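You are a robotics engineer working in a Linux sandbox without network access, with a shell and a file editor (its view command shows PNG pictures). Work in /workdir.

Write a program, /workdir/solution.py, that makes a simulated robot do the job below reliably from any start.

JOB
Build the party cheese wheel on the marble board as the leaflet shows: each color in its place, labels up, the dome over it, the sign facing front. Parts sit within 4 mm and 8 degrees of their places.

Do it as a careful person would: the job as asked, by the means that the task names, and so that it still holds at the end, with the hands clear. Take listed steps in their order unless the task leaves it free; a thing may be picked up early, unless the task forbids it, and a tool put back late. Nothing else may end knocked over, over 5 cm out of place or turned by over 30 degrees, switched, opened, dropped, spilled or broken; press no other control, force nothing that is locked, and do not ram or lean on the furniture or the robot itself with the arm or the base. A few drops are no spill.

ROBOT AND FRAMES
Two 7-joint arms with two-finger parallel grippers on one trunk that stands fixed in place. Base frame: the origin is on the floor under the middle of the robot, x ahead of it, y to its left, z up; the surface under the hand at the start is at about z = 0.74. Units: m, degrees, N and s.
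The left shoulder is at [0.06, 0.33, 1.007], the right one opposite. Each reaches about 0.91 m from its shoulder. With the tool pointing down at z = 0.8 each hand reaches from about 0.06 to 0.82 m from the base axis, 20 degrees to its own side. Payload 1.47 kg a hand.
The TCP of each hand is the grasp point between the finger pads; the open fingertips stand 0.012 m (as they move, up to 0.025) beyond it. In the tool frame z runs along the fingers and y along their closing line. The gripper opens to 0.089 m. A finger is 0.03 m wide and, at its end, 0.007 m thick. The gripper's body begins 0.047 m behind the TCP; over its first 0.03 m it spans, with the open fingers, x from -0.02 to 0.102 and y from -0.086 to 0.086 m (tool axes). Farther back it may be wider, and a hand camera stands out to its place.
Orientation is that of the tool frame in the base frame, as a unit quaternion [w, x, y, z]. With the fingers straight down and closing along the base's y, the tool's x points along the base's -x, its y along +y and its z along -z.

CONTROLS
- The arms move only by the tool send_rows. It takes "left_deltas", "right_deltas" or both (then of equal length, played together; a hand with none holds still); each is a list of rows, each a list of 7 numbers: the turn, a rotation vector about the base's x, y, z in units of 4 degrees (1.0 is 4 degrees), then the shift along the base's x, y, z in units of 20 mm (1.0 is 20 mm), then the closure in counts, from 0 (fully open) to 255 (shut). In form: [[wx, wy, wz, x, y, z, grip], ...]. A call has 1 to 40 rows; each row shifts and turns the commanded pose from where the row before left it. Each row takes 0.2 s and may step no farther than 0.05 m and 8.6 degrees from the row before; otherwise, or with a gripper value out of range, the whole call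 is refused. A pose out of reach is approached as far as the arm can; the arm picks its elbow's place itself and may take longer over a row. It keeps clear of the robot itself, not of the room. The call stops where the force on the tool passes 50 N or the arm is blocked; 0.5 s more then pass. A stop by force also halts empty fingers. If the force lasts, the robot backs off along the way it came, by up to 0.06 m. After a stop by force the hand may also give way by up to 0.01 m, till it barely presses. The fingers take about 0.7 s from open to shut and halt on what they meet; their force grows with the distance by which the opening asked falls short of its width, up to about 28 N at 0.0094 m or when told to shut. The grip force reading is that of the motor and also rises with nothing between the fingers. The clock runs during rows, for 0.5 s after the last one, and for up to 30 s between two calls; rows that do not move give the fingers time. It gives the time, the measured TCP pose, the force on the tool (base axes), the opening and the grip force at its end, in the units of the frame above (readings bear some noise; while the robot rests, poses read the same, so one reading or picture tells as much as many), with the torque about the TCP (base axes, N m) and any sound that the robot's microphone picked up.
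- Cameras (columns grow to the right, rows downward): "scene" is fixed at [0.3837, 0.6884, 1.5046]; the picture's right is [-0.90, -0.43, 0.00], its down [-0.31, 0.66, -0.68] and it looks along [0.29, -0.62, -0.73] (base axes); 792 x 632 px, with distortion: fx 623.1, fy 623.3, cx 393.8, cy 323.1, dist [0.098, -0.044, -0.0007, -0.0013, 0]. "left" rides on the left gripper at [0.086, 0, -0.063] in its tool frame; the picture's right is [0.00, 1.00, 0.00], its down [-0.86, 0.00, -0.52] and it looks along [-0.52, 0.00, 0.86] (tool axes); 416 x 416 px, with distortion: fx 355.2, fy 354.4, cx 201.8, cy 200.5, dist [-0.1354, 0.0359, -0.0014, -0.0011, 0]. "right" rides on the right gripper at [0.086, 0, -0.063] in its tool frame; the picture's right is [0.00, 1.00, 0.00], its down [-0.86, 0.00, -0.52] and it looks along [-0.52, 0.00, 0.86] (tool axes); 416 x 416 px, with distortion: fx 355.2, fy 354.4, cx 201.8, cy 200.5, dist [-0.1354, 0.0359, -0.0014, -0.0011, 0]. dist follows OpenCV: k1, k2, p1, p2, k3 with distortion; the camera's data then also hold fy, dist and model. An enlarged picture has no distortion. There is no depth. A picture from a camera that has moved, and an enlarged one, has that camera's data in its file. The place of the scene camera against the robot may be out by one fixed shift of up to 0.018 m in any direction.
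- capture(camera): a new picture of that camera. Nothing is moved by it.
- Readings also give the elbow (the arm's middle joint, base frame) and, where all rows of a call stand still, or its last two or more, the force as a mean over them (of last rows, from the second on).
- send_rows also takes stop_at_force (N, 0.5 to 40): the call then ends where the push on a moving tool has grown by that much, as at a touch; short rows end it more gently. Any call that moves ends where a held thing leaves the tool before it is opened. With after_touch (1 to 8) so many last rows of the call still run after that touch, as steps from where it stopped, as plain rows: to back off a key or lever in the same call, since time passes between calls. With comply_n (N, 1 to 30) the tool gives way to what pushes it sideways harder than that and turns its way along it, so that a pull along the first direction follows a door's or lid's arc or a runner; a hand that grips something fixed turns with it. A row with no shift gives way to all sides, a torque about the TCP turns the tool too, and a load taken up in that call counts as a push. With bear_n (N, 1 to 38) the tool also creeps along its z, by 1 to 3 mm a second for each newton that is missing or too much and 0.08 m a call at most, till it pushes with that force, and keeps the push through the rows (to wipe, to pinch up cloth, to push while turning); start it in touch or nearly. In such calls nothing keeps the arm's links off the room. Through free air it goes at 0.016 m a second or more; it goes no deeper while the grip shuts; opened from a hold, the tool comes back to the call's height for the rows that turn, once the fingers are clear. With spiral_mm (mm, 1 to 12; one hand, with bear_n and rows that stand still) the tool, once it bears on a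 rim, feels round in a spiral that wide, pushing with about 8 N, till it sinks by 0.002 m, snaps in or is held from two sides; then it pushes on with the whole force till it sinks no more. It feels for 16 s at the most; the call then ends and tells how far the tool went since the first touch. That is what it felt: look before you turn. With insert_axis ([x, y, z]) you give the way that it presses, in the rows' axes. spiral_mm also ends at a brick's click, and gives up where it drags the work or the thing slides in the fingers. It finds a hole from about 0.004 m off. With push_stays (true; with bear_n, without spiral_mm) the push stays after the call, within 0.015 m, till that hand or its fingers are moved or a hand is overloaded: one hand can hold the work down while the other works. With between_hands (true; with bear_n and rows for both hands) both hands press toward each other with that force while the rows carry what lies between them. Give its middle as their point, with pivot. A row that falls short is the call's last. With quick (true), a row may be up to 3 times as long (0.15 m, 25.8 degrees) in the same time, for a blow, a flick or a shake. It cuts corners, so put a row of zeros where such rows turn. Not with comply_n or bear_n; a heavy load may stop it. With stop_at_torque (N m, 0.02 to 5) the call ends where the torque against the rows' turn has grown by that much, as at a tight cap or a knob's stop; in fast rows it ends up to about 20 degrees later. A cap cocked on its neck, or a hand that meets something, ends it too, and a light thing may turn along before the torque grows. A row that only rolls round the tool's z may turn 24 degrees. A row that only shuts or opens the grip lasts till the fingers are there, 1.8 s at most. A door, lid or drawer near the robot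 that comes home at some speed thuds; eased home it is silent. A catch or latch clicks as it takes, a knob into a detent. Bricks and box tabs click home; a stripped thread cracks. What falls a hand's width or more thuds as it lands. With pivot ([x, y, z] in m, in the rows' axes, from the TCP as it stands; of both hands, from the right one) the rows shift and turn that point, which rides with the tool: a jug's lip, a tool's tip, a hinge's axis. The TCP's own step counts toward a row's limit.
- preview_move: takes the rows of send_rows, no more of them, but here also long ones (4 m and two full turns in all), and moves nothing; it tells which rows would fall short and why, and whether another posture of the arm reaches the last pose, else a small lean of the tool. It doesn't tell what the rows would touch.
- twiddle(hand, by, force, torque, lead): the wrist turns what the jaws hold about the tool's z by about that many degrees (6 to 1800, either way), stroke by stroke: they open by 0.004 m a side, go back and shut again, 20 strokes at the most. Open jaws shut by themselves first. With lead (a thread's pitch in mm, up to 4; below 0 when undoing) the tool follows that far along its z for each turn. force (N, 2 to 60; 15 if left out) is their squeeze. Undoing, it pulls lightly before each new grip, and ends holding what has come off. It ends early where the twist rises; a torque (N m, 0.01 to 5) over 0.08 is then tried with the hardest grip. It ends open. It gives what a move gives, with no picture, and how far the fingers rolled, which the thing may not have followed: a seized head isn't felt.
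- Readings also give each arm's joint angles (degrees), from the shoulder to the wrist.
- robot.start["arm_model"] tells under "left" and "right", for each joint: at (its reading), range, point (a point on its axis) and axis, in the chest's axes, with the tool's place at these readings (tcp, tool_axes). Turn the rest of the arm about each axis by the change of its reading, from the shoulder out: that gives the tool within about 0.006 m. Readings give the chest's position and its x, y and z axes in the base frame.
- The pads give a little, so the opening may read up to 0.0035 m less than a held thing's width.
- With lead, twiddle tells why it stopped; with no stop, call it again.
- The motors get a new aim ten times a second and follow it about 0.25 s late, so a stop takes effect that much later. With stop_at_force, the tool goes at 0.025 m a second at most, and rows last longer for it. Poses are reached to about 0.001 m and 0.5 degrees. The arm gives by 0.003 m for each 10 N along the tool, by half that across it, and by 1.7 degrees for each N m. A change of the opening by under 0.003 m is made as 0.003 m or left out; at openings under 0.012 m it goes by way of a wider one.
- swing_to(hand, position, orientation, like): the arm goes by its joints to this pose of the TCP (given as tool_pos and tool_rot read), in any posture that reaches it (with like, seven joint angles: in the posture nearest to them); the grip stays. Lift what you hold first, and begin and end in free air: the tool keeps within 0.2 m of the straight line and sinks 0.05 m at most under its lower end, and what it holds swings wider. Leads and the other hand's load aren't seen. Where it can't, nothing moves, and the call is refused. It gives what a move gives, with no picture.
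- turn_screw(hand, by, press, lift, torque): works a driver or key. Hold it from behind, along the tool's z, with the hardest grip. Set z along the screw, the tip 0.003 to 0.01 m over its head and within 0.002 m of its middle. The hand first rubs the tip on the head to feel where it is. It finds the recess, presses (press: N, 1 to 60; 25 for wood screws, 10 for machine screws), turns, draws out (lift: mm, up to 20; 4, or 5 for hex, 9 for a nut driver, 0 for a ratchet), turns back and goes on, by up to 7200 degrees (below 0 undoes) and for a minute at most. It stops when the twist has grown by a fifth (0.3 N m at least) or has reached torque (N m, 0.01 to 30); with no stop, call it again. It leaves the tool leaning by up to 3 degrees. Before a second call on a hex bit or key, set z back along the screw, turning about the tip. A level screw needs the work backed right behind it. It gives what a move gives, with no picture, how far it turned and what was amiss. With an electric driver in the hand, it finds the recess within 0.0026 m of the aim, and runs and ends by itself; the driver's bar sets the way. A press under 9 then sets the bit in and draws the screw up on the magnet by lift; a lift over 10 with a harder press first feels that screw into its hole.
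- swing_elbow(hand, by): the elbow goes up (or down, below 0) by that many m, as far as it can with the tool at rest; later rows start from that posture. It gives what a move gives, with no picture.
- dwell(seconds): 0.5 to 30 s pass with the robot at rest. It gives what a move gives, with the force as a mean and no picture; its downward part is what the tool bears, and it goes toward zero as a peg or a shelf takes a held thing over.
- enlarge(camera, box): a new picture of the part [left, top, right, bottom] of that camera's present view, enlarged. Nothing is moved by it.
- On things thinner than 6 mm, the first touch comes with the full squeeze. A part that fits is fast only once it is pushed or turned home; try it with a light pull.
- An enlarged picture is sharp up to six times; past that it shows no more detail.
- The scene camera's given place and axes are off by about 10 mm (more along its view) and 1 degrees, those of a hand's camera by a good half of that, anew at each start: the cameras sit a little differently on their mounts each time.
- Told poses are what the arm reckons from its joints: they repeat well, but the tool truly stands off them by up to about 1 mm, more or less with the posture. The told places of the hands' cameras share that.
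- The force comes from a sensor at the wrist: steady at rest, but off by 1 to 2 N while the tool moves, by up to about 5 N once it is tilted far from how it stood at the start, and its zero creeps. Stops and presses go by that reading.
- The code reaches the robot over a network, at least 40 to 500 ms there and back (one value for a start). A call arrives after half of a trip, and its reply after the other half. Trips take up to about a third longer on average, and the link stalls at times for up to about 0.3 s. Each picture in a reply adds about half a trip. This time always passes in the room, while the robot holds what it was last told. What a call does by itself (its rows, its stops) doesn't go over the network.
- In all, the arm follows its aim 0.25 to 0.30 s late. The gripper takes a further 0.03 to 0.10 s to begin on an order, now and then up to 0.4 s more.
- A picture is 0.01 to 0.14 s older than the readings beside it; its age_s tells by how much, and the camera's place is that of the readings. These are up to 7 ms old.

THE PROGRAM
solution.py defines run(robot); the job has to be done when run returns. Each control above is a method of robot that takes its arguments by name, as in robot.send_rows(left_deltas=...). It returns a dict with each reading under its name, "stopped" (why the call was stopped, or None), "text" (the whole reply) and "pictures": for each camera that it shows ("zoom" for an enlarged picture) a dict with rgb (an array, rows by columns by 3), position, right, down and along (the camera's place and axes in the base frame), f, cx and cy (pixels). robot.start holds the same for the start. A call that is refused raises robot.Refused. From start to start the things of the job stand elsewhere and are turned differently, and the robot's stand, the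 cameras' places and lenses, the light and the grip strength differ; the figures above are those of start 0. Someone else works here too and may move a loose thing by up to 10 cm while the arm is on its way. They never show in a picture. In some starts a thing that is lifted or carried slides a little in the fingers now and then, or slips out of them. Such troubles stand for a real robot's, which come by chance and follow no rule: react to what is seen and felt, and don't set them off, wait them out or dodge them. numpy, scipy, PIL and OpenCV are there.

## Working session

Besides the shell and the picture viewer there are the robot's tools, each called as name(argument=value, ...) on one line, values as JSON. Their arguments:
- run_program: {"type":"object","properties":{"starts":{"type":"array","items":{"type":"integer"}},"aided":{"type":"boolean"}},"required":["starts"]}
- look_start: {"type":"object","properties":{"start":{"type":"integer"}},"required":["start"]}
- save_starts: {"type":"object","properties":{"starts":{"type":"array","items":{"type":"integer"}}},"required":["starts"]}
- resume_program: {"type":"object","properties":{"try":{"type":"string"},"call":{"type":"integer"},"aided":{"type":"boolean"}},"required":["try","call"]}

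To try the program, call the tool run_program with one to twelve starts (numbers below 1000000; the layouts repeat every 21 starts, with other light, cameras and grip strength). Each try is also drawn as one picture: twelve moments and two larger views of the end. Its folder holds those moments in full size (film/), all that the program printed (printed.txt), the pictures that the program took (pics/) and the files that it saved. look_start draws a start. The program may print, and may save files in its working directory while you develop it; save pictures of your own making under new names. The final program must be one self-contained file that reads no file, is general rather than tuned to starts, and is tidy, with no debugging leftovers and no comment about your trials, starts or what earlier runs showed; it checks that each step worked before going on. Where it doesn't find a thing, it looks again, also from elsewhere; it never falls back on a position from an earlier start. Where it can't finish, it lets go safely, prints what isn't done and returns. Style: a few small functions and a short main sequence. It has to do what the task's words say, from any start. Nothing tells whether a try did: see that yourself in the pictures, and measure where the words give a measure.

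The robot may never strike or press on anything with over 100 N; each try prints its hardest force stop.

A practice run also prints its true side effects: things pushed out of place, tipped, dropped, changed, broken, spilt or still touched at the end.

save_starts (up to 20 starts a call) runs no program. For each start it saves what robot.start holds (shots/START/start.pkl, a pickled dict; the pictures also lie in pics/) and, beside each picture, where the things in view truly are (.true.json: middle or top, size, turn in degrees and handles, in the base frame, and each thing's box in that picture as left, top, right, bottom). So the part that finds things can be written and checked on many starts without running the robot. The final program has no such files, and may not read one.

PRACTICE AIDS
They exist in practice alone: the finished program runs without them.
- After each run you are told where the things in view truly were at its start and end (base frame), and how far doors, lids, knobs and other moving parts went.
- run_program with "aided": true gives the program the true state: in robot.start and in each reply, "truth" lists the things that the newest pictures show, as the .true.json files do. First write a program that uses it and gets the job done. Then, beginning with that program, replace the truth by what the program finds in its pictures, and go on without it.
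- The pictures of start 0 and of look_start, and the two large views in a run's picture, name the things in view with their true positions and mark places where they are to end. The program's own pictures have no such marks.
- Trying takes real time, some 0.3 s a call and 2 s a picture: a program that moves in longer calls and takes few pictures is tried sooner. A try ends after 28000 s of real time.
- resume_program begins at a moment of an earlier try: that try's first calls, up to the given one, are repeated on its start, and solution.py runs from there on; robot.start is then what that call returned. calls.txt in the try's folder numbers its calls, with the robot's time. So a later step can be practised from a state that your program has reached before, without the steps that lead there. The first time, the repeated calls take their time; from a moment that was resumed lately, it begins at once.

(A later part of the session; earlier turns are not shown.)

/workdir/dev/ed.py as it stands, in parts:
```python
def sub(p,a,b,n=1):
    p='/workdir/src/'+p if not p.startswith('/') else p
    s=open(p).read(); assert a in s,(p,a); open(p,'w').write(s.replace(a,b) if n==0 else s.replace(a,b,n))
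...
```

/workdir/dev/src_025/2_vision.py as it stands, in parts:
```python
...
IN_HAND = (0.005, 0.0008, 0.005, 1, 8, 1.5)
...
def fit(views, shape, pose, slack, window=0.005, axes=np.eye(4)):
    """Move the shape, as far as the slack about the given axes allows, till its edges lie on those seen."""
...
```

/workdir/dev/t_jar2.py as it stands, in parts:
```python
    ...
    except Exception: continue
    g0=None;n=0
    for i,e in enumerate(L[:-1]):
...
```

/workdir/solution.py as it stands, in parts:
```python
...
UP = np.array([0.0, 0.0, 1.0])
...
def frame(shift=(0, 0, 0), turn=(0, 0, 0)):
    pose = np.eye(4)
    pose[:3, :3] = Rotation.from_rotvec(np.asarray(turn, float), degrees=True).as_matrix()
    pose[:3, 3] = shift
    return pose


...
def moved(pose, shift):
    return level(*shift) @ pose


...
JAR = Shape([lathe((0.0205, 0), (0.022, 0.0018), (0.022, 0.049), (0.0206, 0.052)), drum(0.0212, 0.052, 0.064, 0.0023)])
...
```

```bash
cd /workdir/dev; sed -i 's/g0=None;n=0/g0=None;n=0;up=False/' t_jar2.py; python3 t_jar2.py '016*' '017*' '022*' '023*' '024*' 2>&1 | cut -c1-200 | tail -130
```

```text
016_start1 86 1 view 25 true 0 cur 0.6 0.4 t0.3 s0.84 | a0s8 0.6 0.3 t0.3 s0.84 | a0s1 0.6 0.3 t0.3 s0.84 | a0s.3 0.6 0.3 t0.4 s0.85 | a0s.1 0.6 0.3 t0.4 s0.84
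016_start1 87 2 view 25 true 2 cur 0.6 -0.2 t0.9 s0.85 | a0s8 0.6 -0.2 t0.9 s0.85 | a0s1 0.6 -0.2 t0.8 s0.85 | a0s.3 0.6 -0.3 t0.5 s0.83 | a0s.1 0.6 -0.3 t0.1 s0.77
016_start8 78 1 view 27 true 0 cur 0.6 -0.2 t0.5 s0.83 | a0s8 0.6 -0.2 t0.5 s0.82 | a0s1 0.6 -0.2 t0.5 s0.82 | a0s.3 0.6 -0.2 t0.5 s0.82 | a0s.1 0.6 -0.2 t0.4 s0.82
016_start8 79 2 view 27 true 0 cur 0.2 0.4 t0.2 s0.82 | a0s8 0.2 0.4 t0.2 s0.82 | a0s1 0.2 0.5 t0.2 s0.82 | a0s.3 0.2 0.5 t0.2 s0.83 | a0s.1 0.2 0.4 t0.1 s0.87
017_start10 85 1 view 28 true 0 cur 0.8 1.1 t0.5 s0.83 | a0s8 0.8 1.1 t0.5 s0.83 | a0s1 0.8 1.1 t0.5 s0.83 | a0s.3 0.8 1.2 t0.4 s0.83 | a0s.1 0.8 1.2 t0.3 s0.84
017_start10 86 2 view 28 true 0 cur 0.3 1.3 t0.4 s0.83 | a0s8 0.3 1.3 t0.4 s0.83 | a0s1 0.4 1.3 t0.4 s0.82 | a0s.3 0.3 1.3 t0.2 s0.80 | a0s.1 0.2 1.4 t0.1 s0.78
017_start11 82 1 view 25 true 0 cur 0.7 0.2 t0.4 s0.83 | a0s8 0.7 0.2 t0.4 s0.83 | a0s1 0.7 0.3 t0.4 s0.83 | a0s.3 0.8 0.3 t0.2 s0.81 | a0s.1 0.8 0.3 t0.2 s0.81
017_start11 83 2 view 25 true 0 cur 0.4 1.4 t0.1 s0.78 | a0s8 0.4 1.4 t0.1 s0.78 | a0s1 0.4 1.4 t0.2 s0.78 | a0s.3 0.4 1.5 t0.3 s0.76 | a0s.1 0.3 1.7 t0.6 s0.79
017_start12 76 1 view 26 true 0 cur 3.1 0.4 t3.5 s0.86 | a0s8 1.6 1.1 t0.4 s0.74 | a0s1 1.5 1.1 t0.4 s0.74 | a0s.3 1.5 1.1 t0.2 s0.74 | a0s.1 1.1 1.7 t0.2 s0.71
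017_start12 77 2 view 26 true 3 cur 0.7 1.0 t3.8 s0.84 | a0s8 0.7 1.0 t3.8 s0.84 | a0s1 0.7 0.9 t3.8 s0.84 | a0s.3 0.7 1.0 t3.7 s0.83 | a0s.1 0.6 1.3 t3.5 s0.84
017_start13 83 1 view 28 true 0 cur 0.3 1.0 t0.4 s0.81 | a0s8 0.3 1.0 t0.4 s0.81 | a0s1 0.3 1.0 t0.4 s0.81 | a0s.3 0.3 1.1 t0.3 s0.81 | a0s.1 0.3 1.1 t0.2 s0.81
017_start13 84 2 view 28 true 1 cur 0.5 1.1 t0.2 s0.85 | a0s8 0.5 1.1 t0.2 s0.85 | a0s1 0.5 1.1 t0.2 s0.86 | a0s.3 0.5 1.1 t0.3 s0.86 | a0s.1 0.5 1.2 t0.4 s0.86
017_start14 93 1 view 25 true 0 cur 1.4 0.3 t0.3 s0.82 | a0s8 1.4 0.3 t0.3 s0.82 | a0s1 1.4 0.3 t0.3 s0.82 | a0s.3 1.4 0.3 t0.4 s0.82 | a0s.1 1.4 0.2 t0.5 s0.83
017_start14 94 2 view 25 true 1 cur 0.8 0.7 t0.1 s0.83 | a0s8 0.8 0.7 t0.1 s0.83 | a0s1 0.8 0.7 t0.1 s0.81 | a0s.3 0.8 0.7 t0.1 s0.83 | a0s.1 0.8 0.6 t0.2 s0.82
017_start15 83 1 view 24 true 0 cur 1.1 0.8 t0.2 s0.87 | a0s8 1.1 0.8 t0.2 s0.87 | a0s1 1.1 0.8 t0.2 s0.87 | a0s.3 1.1 0.8 t0.2 s0.87 | a0s.1 1.1 0.8 t0.2 s0.87
017_start15 84 2 view 24 true 0 cur 1.6 0.4 t0.7 s0.78 | a0s8 1.6 0.4 t0.7 s0.78 | a0s1 1.6 0.4 t0.6 s0.78 | a0s.3 1.6 0.5 t0.5 s0.78 | a0s.1 1.5 0.6 t0.2 s0.76
017_start16 87 1 view 14 true 0 cur 0.4 0.2 t0.5 s0.90 | a0s8 0.4 0.3 t0.7 s0.90 | a0s1 0.4 0.3 t0.6 s0.90 | a0s.3 0.3 0.1 t0.3 s0.89 | a0s.1 0.3 0.2 t0.2 s0.88
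017_start16 88 2 view 14 true 0 cur 0.2 0.5 t1.1 s0.71 | a0s8 0.2 0.5 t1.1 s0.71 | a0s1 0.2 0.5 t1.1 s0.71 | a0s.3 0.1 0.6 t0.9 s0.71 | a0s.1 0.1 0.9 t0.6 s0.71
017_start16 101 1 view 4 true 0 cur 0.4 0.7 t0.2 s0.86 | a0s8 0.4 0.7 t0.2 s0.86 | a0s1 0.4 0.7 t0.2 s0.86 | a0s.3 0.4 0.7 t0.2 s0.86 | a0s.1 0.4 0.7 t0.2 s0.86
017_start16 102 2 view 4 true 0 cur 0.6 0.7 t0.1 s0.76 | a0s8 0.6 0.7 t0.1 s0.76 | a0s1 0.6 0.7 t0.1 s0.76 | a0s.3 0.6 0.7 t0.1 s0.76 | a0s.1 0.6 0.7 t0.1 s0.76
017_start17 77 1 view 25 true 0 cur 0.7 0.9 t0.3 s0.84 | a0s8 0.7 0.9 t0.3 s0.84 | a0s1 0.7 0.9 t0.3 s0.84 | a0s.3 0.7 0.9 t0.3 s0.84 | a0s.1 0.7 0.8 t0.4 s0.83
017_start17 78 2 view 25 true 0 cur 0.2 1.0 t0.2 s0.80 | a0s8 0.2 1.0 t0.2 s0.80 | a0s1 0.2 1.0 t0.2 s0.80 | a0s.3 0.4 0.5 t0.2 s0.77 | a0s.1 0.2 0.9 t0.2 s0.79
017_start18 78 1 view 24 true 0 cur 0.6 0.6 t0.3 s0.88 | a0s8 0.6 0.6 t0.3 s0.88 | a0s1 0.6 0.6 t0.3 s0.85 | a0s.3 0.6 0.7 t0.1 s0.88 | a0s.1 0.6 0.7 t0.2 s0.87
017_start18 79 2 view 24 true 0 cur 0.9 1.0 t0.4 s0.85 | a0s8 0.9 1.0 t0.4 s0.85 | a0s1 0.9 1.1 t0.3 s0.87 | a0s.3 0.9 1.2 t0.2 s0.85 | a0s.1 0.9 1.6 t0.3 s0.82
017_start19 86 1 view 26 true 0 cur 0.6 1.0 t0.2 s0.79 | a0s8 0.6 1.0 t0.2 s0.79 | a0s1 0.6 1.0 t0.2 s0.79 | a0s.3 0.6 1.0 t0.2 s0.82 | a0s.1 0.6 1.1 t0.1 s0.82
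017_start19 87 2 view 26 true 0 cur 0.4 1.4 t0.2 s0.87 | a0s8 0.4 1.4 t0.2 s0.87 | a0s1 0.4 1.4 t0.2 s0.87 | a0s.3 0.4 1.5 t0.2 s0.87 | a0s.1 0.3 1.7 t0.3 s0.81
017_start20 82 1 view 13 true 0 cur 0.3 -0.3 t0.2 s0.87 | a0s8 0.3 -0.3 t0.2 s0.87 | a0s1 0.3 -0.3 t0.2 s0.87 | a0s.3 0.3 -0.3 t0.2 s0.87 | a0s.1 0.3 -0.3 t0.2 s0.87
017_start20 83 2 view 13 true 1 cur 0.4 0.5 t0.1 s0.72 | a0s8 0.4 0.5 t0.1 s0.72 | a0s1 0.4 0.5 t0.1 s0.72 | a0s.3 0.4 0.5 t0.1 s0.72 | a0s.1 0.4 0.5 t0.1 s0.72
017_start20 97 1 view 13 true 0 cur 1.4 0.7 t1.6 s0.91 | a0s8 1.4 0.7 t1.6 s0.91 | a0s1 1.2 0.5 t0.7 s0.92 | a0s.3 1.1 0.4 t0.5 s0.91 | a0s.1 1.1 0.3 t0.3 s0.91
017_start20 98 2 view 13 true 2 cur 1.0 0.9 t3.1 s0.77 | a0s8 1.0 0.9 t3.1 s0.77 | a0s1 1.0 1.0 t3.0 s0.78 | a0s.3 1.1 1.2 t2.5 s0.78 | a0s.1 1.2 1.6 t1.7 s0.74
017_start20 112 1 view 13 true 0 cur 0.7 -0.4 t0.0 s0.87 | a0s8 0.7 -0.4 t0.0 s0.87 | a0s1 0.7 -0.4 t0.0 s0.87 | a0s.3 0.7 -0.4 t0.0 s0.87 | a0s.1 0.7 -0.4 t0.0 s0.87
017_start20 113 2 view 13 true 0 cur 0.6 1.0 t0.7 s0.81 | a0s8 0.6 1.0 t0.7 s0.81 | a0s1 0.7 1.0 t0.7 s0.82 | a0s.3 0.7 1.0 t0.7 s0.80 | a0s.1 0.6 1.6 t0.2 s0.77
017_start9 81 1 view 25 true 0 cur 0.6 0.8 t0.2 s0.75 | a0s8 0.6 0.8 t0.2 s0.75 | a0s1 0.6 0.8 t0.2 s0.75 | a0s.3 0.5 0.8 t0.2 s0.76 | a0s.1 0.6 1.3 t0.3 s0.72
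017_start9 82 2 view 25 true 0 cur 0.6 0.7 t0.5 s0.75 | a0s8 0.6 0.7 t0.5 s0.75 | a0s1 0.6 0.7 t0.5 s0.75 | a0s.3 0.6 0.7 t0.5 s0.75 | a0s.1 0.6 0.7 t0.5 s0.77
022_start0 110 1 view 30 true 0 cur 0.4 1.3 t0.3 s0.86 | a0s8 0.4 1.3 t0.3 s0.86 | a0s1 0.4 1.3 t0.2 s0.86 | a0s.3 0.4 1.3 t0.2 s0.86 | a0s.1 0.4 1.3 t0.1 s0.86
022_start0 111 2 view 30 true 0 cur 0.8 0.1 t0.1 s0.86 | a0s8 0.8 0.1 t0.1 s0.86 | a0s1 0.8 0.1 t0.0 s0.86 | a0s.3 0.8 0.2 t0.1 s0.86 | a0s.1 0.8 0.3 t0.4 s0.85
022_start10 146 1 view 26 true 0 cur 0.8 0.2 t0.3 s0.82 | a0s8 0.8 0.2 t0.3 s0.82 | a0s1 0.8 0.2 t0.3 s0.82 | a0s.3 0.8 0.2 t0.3 s0.82 | a0s.1 0.7 0.3 t0.2 s0.82
022_start10 147 2 view 26 true 0 cur 0.9 0.9 t0.3 s0.83 | a0s8 0.9 0.9 t0.3 s0.83 | a0s1 0.9 0.9 t0.3 s0.84 | a0s.3 0.9 0.9 t0.3 s0.82 | a0s.1 1.0 0.8 t0.1 s0.79
022_start13 50 1 view 38 true 0 cur 0.9 2.1 t0.1 s0.74 | a0s8 1.0 2.5 t0.1 s0.73 | a0s1 1.0 2.5 t0.2 s0.74 | a0s.3 1.0 2.4 t0.1 s0.72 | a0s.1 0.9 2.3 t0.1 s0.73
022_start13 51 2 view 38 true 0 cur 0.5 2.4 t0.5 s0.74 | a0s8 0.4 1.7 t0.1 s0.73 | a0s1 0.4 1.7 t0.1 s0.73 | a0s.3 0.3 1.9 t0.1 s0.69 | a0s.1 0.3 1.8 t0.1 s0.74
022_start18 106 1 view 23 true 0 cur 0.7 0.2 t0.3 s0.83 | a0s8 0.7 0.2 t0.3 s0.83 | a0s1 0.7 0.2 t0.3 s0.83 | a0s.3 0.7 0.2 t0.2 s0.84 | a0s.1 0.8 0.2 t0.3 s0.83
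022_start18 130 1 view 24 true 0 cur 0.5 0.1 t0.3 s0.85 | a0s8 0.5 0.1 t0.3 s0.85 | a0s1 0.5 0.1 t0.2 s0.85 | a0s.3 0.5 0.0 t0.2 s0.83 | a0s.1 0.5 0.1 t0.3 s0.83
022_start18 131 2 view 24 true 0 cur 0.3 0.6 t0.6 s0.71 | a0s8 0.3 0.6 t0.6 s0.71 | a0s1 0.3 0.6 t0.6 s0.71 | a0s.3 0.3 0.6 t0.6 s0.71 | a0s.1 0.3 0.6 t0.6 s0.71
022_start3 116 1 view 11 true 0 cur 1.7 0.4 t0.9 s0.96 | a0s8 1.7 0.4 t0.9 s0.96 | a0s1 1.7 0.4 t0.9 s0.96 | a0s.3 1.6 0.2 t0.6 s0.95 | a0s.1 2.2 -0.1 t0.1 s0.91
022_start3 117 2 view 11 true 1 cur 1.3 1.0 t5.9 s0.76 | a0s8 1.5 0.3 t0.7 s0.66 | a0s1 1.5 0.3 t0.7 s0.66 | a0s.3 1.5 0.2 t0.7 s0.69 | a0s.1 1.5 0.4 t0.8 s0.66
022_start7 137 1 view 23 true 0 cur 1.4 0.4 t0.1 s0.84 | a0s8 1.4 0.4 t0.1 s0.84 | a0s1 1.4 0.4 t0.1 s0.84 | a0s.3 1.4 0.4 t0.1 s0.84 | a0s.1 1.4 0.4 t0.1 s0.84
022_start7 171 1 view 23 true 0 cur 2.5 0.7 t3.7 s0.91 | a0s8 1.3 1.1 t0.3 s0.83 | a0s1 1.3 1.1 t0.3 s0.83 | a0s.3 1.3 1.1 t0.3 s0.83 | a0s.1 1.3 1.1 t0.3 s0.83
022_start7 172 2 view 23 true 3 cur 1.1 0.4 t3.2 s0.71 | a0s8 1.1 0.4 t3.2 s0.71 | a0s1 1.1 0.4 t3.3 s0.71 | a0s.3 1.1 0.5 t3.7 s0.74 | a0s.1 1.1 0.5 t3.9 s0.74
023_start0 110 1 view 30 true 0 cur 0.9 0.5 t0.3 s0.86 | a0s8 0.9 0.5 t0.3 s0.85 | a0s1 0.9 0.5 t0.3 s0.85 | a0s.3 0.9 0.6 t0.3 s0.85 | a0s.1 0.9 0.6 t0.1 s0.85
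023_start0 111 2 view 30 true 0 cur 0.7 1.1 t0.3 s0.82 | a0s8 0.7 1.1 t0.3 s0.82 | a0s1 0.7 1.0 t0.2 s0.82 | a0s.3 0.7 1.1 t0.2 s0.81 | a0s.1 0.7 1.2 t0.1 s0.80
023_start13 129 1 view 28 true 0 cur 0.3 0.2 t0.4 s0.80 | a0s8 0.3 0.2 t0.4 s0.80 | a0s1 0.3 0.2 t0.3 s0.81 | a0s.3 0.3 0.3 t0.3 s0.81 | a0s.1 0.3 0.3 t0.1 s0.81
023_start13 130 2 view 28 true 1 cur 0.4 1.1 t0.3 s0.86 | a0s8 0.4 1.1 t0.3 s0.86 | a0s1 0.4 1.1 t0.3 s0.87 | a0s.3 0.4 1.1 t0.4 s0.88 | a0s.1 0.4 1.2 t0.5 s0.85
023_start16 107 1 view 14 true 0 cur 0.3 1.2 t1.2 s0.91 | a0s8 0.3 1.2 t1.2 s0.91 | a0s1 0.4 1.1 t0.5 s0.88 | a0s.3 0.4 1.1 t0.5 s0.88 | a0s.1 0.4 1.1 t0.5 s0.88
023_start3 156 1 view 11 true 0 cur 0.9 0.2 t1.1 s0.96 | a0s8 0.9 0.2 t1.1 s0.96 | a0s1 0.9 0.1 t0.8 s0.95 | a0s.3 0.8 0.0 t0.5 s0.94 | a0s.1 0.8 -1.0 t0.3 s0.91
023_start3 157 2 view 11 true 1 cur 1.7 0.5 t0.9 s0.81 | a0s8 1.7 0.5 t0.9 s0.81 | a0s1 1.7 0.5 t0.9 s0.81 | a0s.3 1.7 0.5 t1.0 s0.80 | a0s.1 1.5 0.7 t1.1 s0.74
023_start8 98 1 view 26 true 0 cur 0.8 1.0 t0.1 s0.83 | a0s8 0.8 1.0 t0.1 s0.83 | a0s1 0.8 1.0 t0.1 s0.83 | a0s.3 0.8 1.0 t0.1 s0.83 | a0s.1 0.8 1.0 t0.1 s0.83
023_start8 99 2 view 26 true 0 cur 1.0 1.0 t0.2 s0.79 | a0s8 1.0 1.0 t0.2 s0.79 | a0s1 1.0 1.0 t0.2 s0.79 | a0s.3 0.7 0.9 t0.7 s0.81 | a0s.1 1.0 1.0 t0.2 s0.79
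024_start22 115 1 view 27 true 0 cur 1.0 0.5 t0.2 s0.86 | a0s8 1.0 0.5 t0.2 s0.86 | a0s1 1.0 0.5 t0.2 s0.86 | a0s.3 1.0 0.5 t0.3 s0.85 | a0s.1 1.0 0.4 t0.4 s0.84
024_start22 128 1 view 27 true 0 cur 0.5 0.7 t0.3 s0.80 | a0s8 0.5 0.7 t0.3 s0.80 | a0s1 0.5 0.7 t0.3 s0.80 | a0s.3 0.5 0.8 t0.1 s0.80 | a0s.1 0.2 1.2 t0.2 s0.78
024_start22 129 2 view 27 true 0 cur 0.4 0.4 t0.2 s0.83 | a0s8 0.4 0.4 t0.2 s0.83 | a0s1 0.4 0.5 t0.2 s0.84 | a0s.3 0.4 0.6 t0.1 s0.82 | a0s.1 0.3 0.7 t0.4 s0.82
024_start23 134 1 view 14 true 0 cur 1.0 1.1 t0.2 s0.91 | a0s8 1.0 1.1 t0.2 s0.91 | a0s1 1.0 1.1 t0.3 s0.91 | a0s.3 1.0 1.1 t0.3 s0.89 | a0s.1 0.9 1.2 t0.3 s0.88
024_start23 135 2 view 14 true 1 cur 1.7 1.4 t4.1 s0.69 | a0s8 1.7 1.4 t4.1 s0.69 | a0s1 0.6 2.7 t0.9 s0.51 | a0s.3 0.1 1.2 t0.1 s0.64 | a0s.1 0.1 1.2 t0.4 s0.59
024_start25 129 1 view 28 true 0 cur 1.0 0.3 t0.3 s0.80 | a0s8 1.0 0.3 t0.3 s0.80 | a0s1 1.0 0.4 t0.3 s0.80 | a0s.3 1.0 0.4 t0.3 s0.79 | a0s.1 1.0 0.5 t0.2 s0.80
024_start25 169 1 view 25 true 0 cur 0.6 0.9 t0.3 s0.83 | a0s8 0.6 0.9 t0.3 s0.83 | a0s1 0.6 0.9 t0.3 s0.83 | a0s.3 0.6 0.9 t0.3 s0.82 | a0s.1 0.6 0.9 t0.3 s0.82
024_start25 170 2 view 25 true 0 cur 0.8 0.1 t0.5 s0.82 | a0s8 0.8 0.1 t0.5 s0.82 | a0s1 0.9 0.1 t0.5 s0.82 | a0s.3 0.8 0.2 t0.4 s0.80 | a0s.1 0.7 0.4 t0.2 s0.82
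024_start27 113 1 view 27 true 0 cur 1.0 0.9 t0.2 s0.78 | a0s8 1.0 0.9 t0.2 s0.78 | a0s1 1.0 0.9 t0.2 s0.78 | a0s.3 0.9 0.9 t0.2 s0.80 | a0s.1 0.9 0.9 t0.3 s0.77
024_start27 135 1 view 27 true 0 cur 0.2 1.3 t0.3 s0.77 | a0s8 0.2 1.3 t0.3 s0.77 | a0s1 0.2 1.4 t0.3 s0.77 | a0s.3 0.2 1.4 t0.2 s0.78 | a0s.1 0.2 1.6 t0.2 s0.78
024_start27 136 2 view 27 true 0 cur 0.4 1.4 t0.1 s0.81 | a0s8 0.4 1.4 t0.1 s0.81 | a0s1 0.4 1.4 t0.1 s0.81 | a0s.3 0.4 1.5 t0.1 s0.78 | a0s.1 0.5 1.7 t0.4 s0.77
024_start28 126 1 view 25 true 0 cur 0.5 0.2 t0.1 s0.78 | a0s8 0.5 0.2 t0.1 s0.78 | a0s1 0.5 -0.1 t0.4 s0.81 | a0s.3 0.5 -0.1 t0.3 s0.80 | a0s.1 0.6 0.0 t0.2 s0.82
024_start28 127 2 view 25 true 0 cur 0.7 1.0 t0.4 s0.80 | a0s8 0.7 1.0 t0.4 s0.80 | a0s1 0.7 1.0 t0.3 s0.81 | a0s.3 0.5 1.1 t0.1 s0.77 | a0s.1 0.8 1.3 t0.1 s0.79
024_start30 98 1 view 24 true 0 cur 0.1 -0.0 t0.5 s0.78 | a0s8 0.1 -0.0 t0.5 s0.78 | a0s1 0.1 -0.0 t0.5 s0.78 | a0s.3 0.1 -0.0 t0.5 s0.78 | a0s.1 0.1 -0.0 t0.5 s0.78
024_start30 99 2 view 24 true 1 cur 0.9 1.2 t0.2 s0.76 | a0s8 0.9 1.2 t0.2 s0.76 | a0s1 0.9 1.2 t0.2 s0.76 | a0s.3 0.9 1.2 t0.2 s0.76 | a0s.1 0.9 1.2 t0.2 s0.76
024_start31 123 1 view 25 true 0 cur 2.8 -0.6 t4.5 s0.88 | a0s8 0.4 0.5 t0.3 s0.81 | a0s1 0.4 0.4 t0.3 s0.84 | a0s.3 0.4 0.5 t0.3 s0.80 | a0s.1 0.4 0.5 t0.1 s0.83
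024_start31 124 2 view 25 true 5 cur 0.2 0.9 t5.1 s0.83 | a0s8 0.2 0.9 t5.1 s0.83 | a0s1 0.3 0.8 t5.1 s0.83 | a0s.3 0.2 0.9 t5.0 s0.83 | a0s.1 0.3 1.1 t4.7 s0.81
024_start32 116 1 view 23 true 0 cur 0.5 1.4 t0.2 s0.81 | a0s8 0.5 1.4 t0.2 s0.81 | a0s1 0.5 1.4 t0.2 s0.81 | a0s.3 0.5 1.4 t0.2 s0.81 | a0s.1 0.5 1.4 t0.2 s0.81
024_start32 134 1 view 23 true 0 cur 1.3 1.6 t0.3 s0.84 | a0s8 1.3 1.6 t0.3 s0.84 | a0s1 1.3 1.6 t0.3 s0.84 | a0s.3 1.3 1.6 t0.3 s0.84 | a0s.1 1.3 1.6 t0.3 s0.84
024_start32 135 2 view 23 true 1 cur 0.9 1.1 t0.5 s0.79 | a0s8 0.9 1.1 t0.5 s0.79 | a0s1 0.9 1.1 t0.5 s0.79 | a0s.3 0.9 1.0 t0.4 s0.80 | a0s.1 0.9 0.8 t0.2 s0.78
024_start33 125 1 view 25 true 0 cur 0.8 1.4 t0.3 s0.80 | a0s8 0.8 1.4 t0.3 s0.80 | a0s1 0.7 1.4 t0.3 s0.80 | a0s.3 0.7 1.4 t0.4 s0.79 | a0s.1 0.7 1.3 t0.5 s0.80
024_start33 126 2 view 25 true 0 cur 0.3 1.1 t0.2 s0.77 | a0s8 0.3 1.1 t0.2 s0.77 | a0s1 0.3 1.0 t0.2 s0.77 | a0s.3 0.3 1.0 t0.3 s0.80 | a0s.1 0.3 1.0 t0.4 s0.80
024_start35 156 1 view 26 true 0 cur 0.5 0.8 t0.4 s0.83 | a0s8 0.5 0.8 t0.4 s0.83 | a0s1 0.5 0.8 t0.4 s0.83 | a0s.3 0.5 0.8 t0.3 s0.83 | a0s.1 0.5 0.8 t0.3 s0.83
024_start35 178 1 view 26 true 0 cur 0.7 0.5 t0.3 s0.87 | a0s8 0.7 0.5 t0.3 s0.87 | a0s1 0.7 0.5 t0.4 s0.89 | a0s.3 0.7 0.5 t0.4 s0.88 | a0s.1 0.7 0.4 t0.5 s0.87
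024_start35 179 2 view 26 true 1 cur 0.5 1.0 t0.3 s0.82 | a0s8 0.5 1.0 t0.3 s0.82 | a0s1 0.5 1.0 t0.3 s0.82 | a0s.3 0.5 1.0 t0.3 s0.81 | a0s.1 0.5 1.0 t0.4 s0.81
024_start36 110 1 view 25 true 0 cur 0.5 1.6 t0.1 s0.84 | a0s8 0.5 1.6 t0.1 s0.84 | a0s1 0.5 1.6 t0.1 s0.84 | a0s.3 0.5 1.6 t0.1 s0.84 | a0s.1 0.5 1.6 t0.1 s0.84
024_start36 111 2 view 25 true 0 cur 0.3 1.1 t0.1 s0.76 | a0s8 0.3 1.1 t0.1 s0.76 | a0s1 0.3 1.1 t0.1 s0.76 | a0s.3 0.3 1.1 t0.1 s0.76 | a0s.1 0.3 1.1 t0.1 s0.76
024_start38 163 1 view 29 true 0 cur 2.1 -0.1 t2.9 s0.87 | a0s8 1.0 0.3 t0.2 s0.80 | a0s1 1.0 0.3 t0.2 s0.80 | a0s.3 1.0 0.3 t0.2 s0.83 | a0s.1 1.0 0.3 t0.3 s0.84
024_start38 164 2 view 29 true 2 cur 0.6 0.3 t2.2 s0.88 | a0s8 0.6 0.3 t2.2 s0.88 | a0s1 0.6 0.3 t2.2 s0.88 | a0s.3 0.6 0.2 t2.5 s0.88 | a0s.1 0.7 0.1 t3.1 s0.86
cur lat mean 0.79 max 3.06  z sd 0.52 max 2.37 tilt mean 0.65 max 4.91 score min 0.69
a0s8 lat mean 0.72 max 1.74  z sd 0.50 max 2.48 tilt mean 0.43 max 3.13 score min 0.66
a0s1 lat mean 0.71 max 1.74  z sd 0.54 max 2.68 tilt mean 0.37 max 1.17 score min 0.51
a0s.3 lat mean 0.69 max 1.65  z sd 0.52 max 2.36 tilt mean 0.35 max 1.50 score min 0.64
a0s.1 lat mean 0.68 max 2.23  z sd 0.59 max 2.29 tilt mean 0.33 max 1.89 score min 0.59
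```

```bash
cd /workdir; cat dev/ed.py; grep -n "IN_HAND" src/*.py; sed -n '/^def measure_load/,/^def measure_base/p' src/7_handling.py
```

```text
def sub(p,a,b,n=1):
    p='/workdir/src/'+p if not p.startswith('/') else p
    s=open(p).read(); assert a in s,(p,a); open(p,'w').write(s.replace(a,b) if n==0 else s.replace(a,b,n))
def block(p,start,end,new):
    p='/workdir/src/'+p
    s=open(p).read(); i=s.index(start); j=s.index(end,i+1) if end else len(s); open(p,'w').write(s[:i]+new+s[j:])
src/2_vision.py:11:IN_HAND = (0.005, 0.0008, 0.005, 1, 8, 1.5)
src/7_handling.py:64:    fits = [fit([view], thing.shape, pose, IN_HAND, 0.003, tool) for pose in slides]
def measure_load(bench, arm):
    """Measure how the load sits in the fingers, and return the picture. The larger a slide, the clearer it has to show."""
    thing, tool = arm.load, arm.pose
    expected, pads = tool @ inv(arm.grip), tool @ level(z=0.015)
    view = bench.screened(arm.picture(apply(expected, thing.shape.middle * 0.5), 0.035 + thing.shape.radius), thing)
    slides = [moved(pads @ frame(turn=(0, angle, 0)) @ inv(pads) @ expected, -drop * UP) for angle in range(-24, 25, 8) for drop in (0, 0.005, 0.01)]
    fits = [fit([view], thing.shape, pose, IN_HAND, 0.003, tool) for pose in slides]
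    choices = [expected, *fits]
    sizes = np.array([len(view.outline(thing.shape, pose)[0]) + 1 for pose in choices])
    scores = np.array([rate(view, thing.shape, pose)[0] for pose in choices]) * np.minimum(sizes / sizes[0], 1)
    doubts = np.array([0] + [0.01 + 10 * distance + 0.003 * angle for distance, angle in (gap(expected, pose) for pose in fits)])
    best = np.argmax(scores - doubts)
    note("in hand", thing, scores[0], scores.max(), scores[best], (inv(tool) @ choices[best] - inv(arm.grip))[:3, 3] * 1000, turn_between(inv(arm.grip), inv(tool) @ choices[best]))
    if scores[best] < 0.4 or not arm.holds:
        raise Trouble("it is not seen in the fingers")
    thing.pose, arm.grip = choices[best], inv(choices[best]) @ tool
    return view


def measure_base(bench, view, base):
```

```bash
cd /workdir/dev; python3 - <<'EOF'
from ed import *
sub('2_vision.py','IN_HAND = (0.005, 0.0008, 0.005, 1, 8, 1.5)\n','IN_HAND = (0.005, 0.0008, 0.005, 1, 8, 1.5)\nHANGING = (0.005, 0.0008, 0.005, 0.4, 0.4, 1.5)\n')
sub('7_handling.py','''    slides = [moved(pads @ frame(turn=(0, angle, 0)) @ inv(pads) @ expected, -drop * UP) for angle in range(-24, 25, 8) for drop in (0, 0.005, 0.01)]
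    fits = [fit([view], thing.shape, pose, IN_HAND, 0.003, tool) for pose in slides]
''','''    # A jar that was taken upright hangs straight, and its lid hides too much of it for a tilt to be measured.
    angles, slack = ([0], HANGING) if thing.shape is JAR and arm.source[2, 2] > 0.95 else (range(-24, 25, 8), IN_HAND)
    slides = [moved(pads @ frame(turn=(0, angle, 0)) @ inv(pads) @ expected, -drop * UP) for angle in angles for drop in (0, 0.005, 0.01)]
    fits = [fit([view], thing.shape, pose, slack, 0.003, tool) for pose in slides]
''')
EOF
./build.sh final; cd ..; diff solution.py dev/src_025 2>/dev/null || diff solution.py runs/025_start1008/solution.py; cat dev/t_end.py
```

```text
205d204
< HANGING = (0.005, 0.0008, 0.005, 0.4, 0.4, 1.5)
1395,1398c1394,1395
<     # A jar that was taken upright hangs straight, and its lid hides too much of it for a tilt to be measured.
<     angles, slack = ([0], HANGING) if thing.shape is JAR and arm.source[2, 2] > 0.95 else (range(-24, 25, 8), IN_HAND)
<     slides = [moved(pads @ frame(turn=(0, angle, 0)) @ inv(pads) @ expected, -drop * UP) for angle in angles for drop in (0, 0.005, 0.01)]
<     fits = [fit([view], thing.shape, pose, slack, 0.003, tool) for pose in slides]
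---
>     slides = [moved(pads @ frame(turn=(0, angle, 0)) @ inv(pads) @ expected, -drop * UP) for angle in range(-24, 25, 8) for drop in (0, 0.005, 0.01)]
>     fits = [fit([view], thing.shape, pose, IN_HAND, 0.003, tool) for pose in slides]
from logs import *
import sys
ims=[]
for r in sorted(glob.glob('/workdir/runs/'+sys.argv[1])):
    L=load(r); c=[e for e in L if e['caller'].startswith('locate') and e['radius']>0.1]
    im=cv2.resize(c[-1]['pic']['rgb'],(480,480),interpolation=cv2.INTER_AREA); cv2.putText(im,r[18:],(4,18),0,.6,(255,255,0),2); ims.append(im)
ims+=[0*ims[0]]*(-len(ims)%4)
cv2.imwrite('m1.png',np.vstack([np.hstack(ims[k:k+4]) for k in range(0,len(ims),4)])[:,:,::-1])
```

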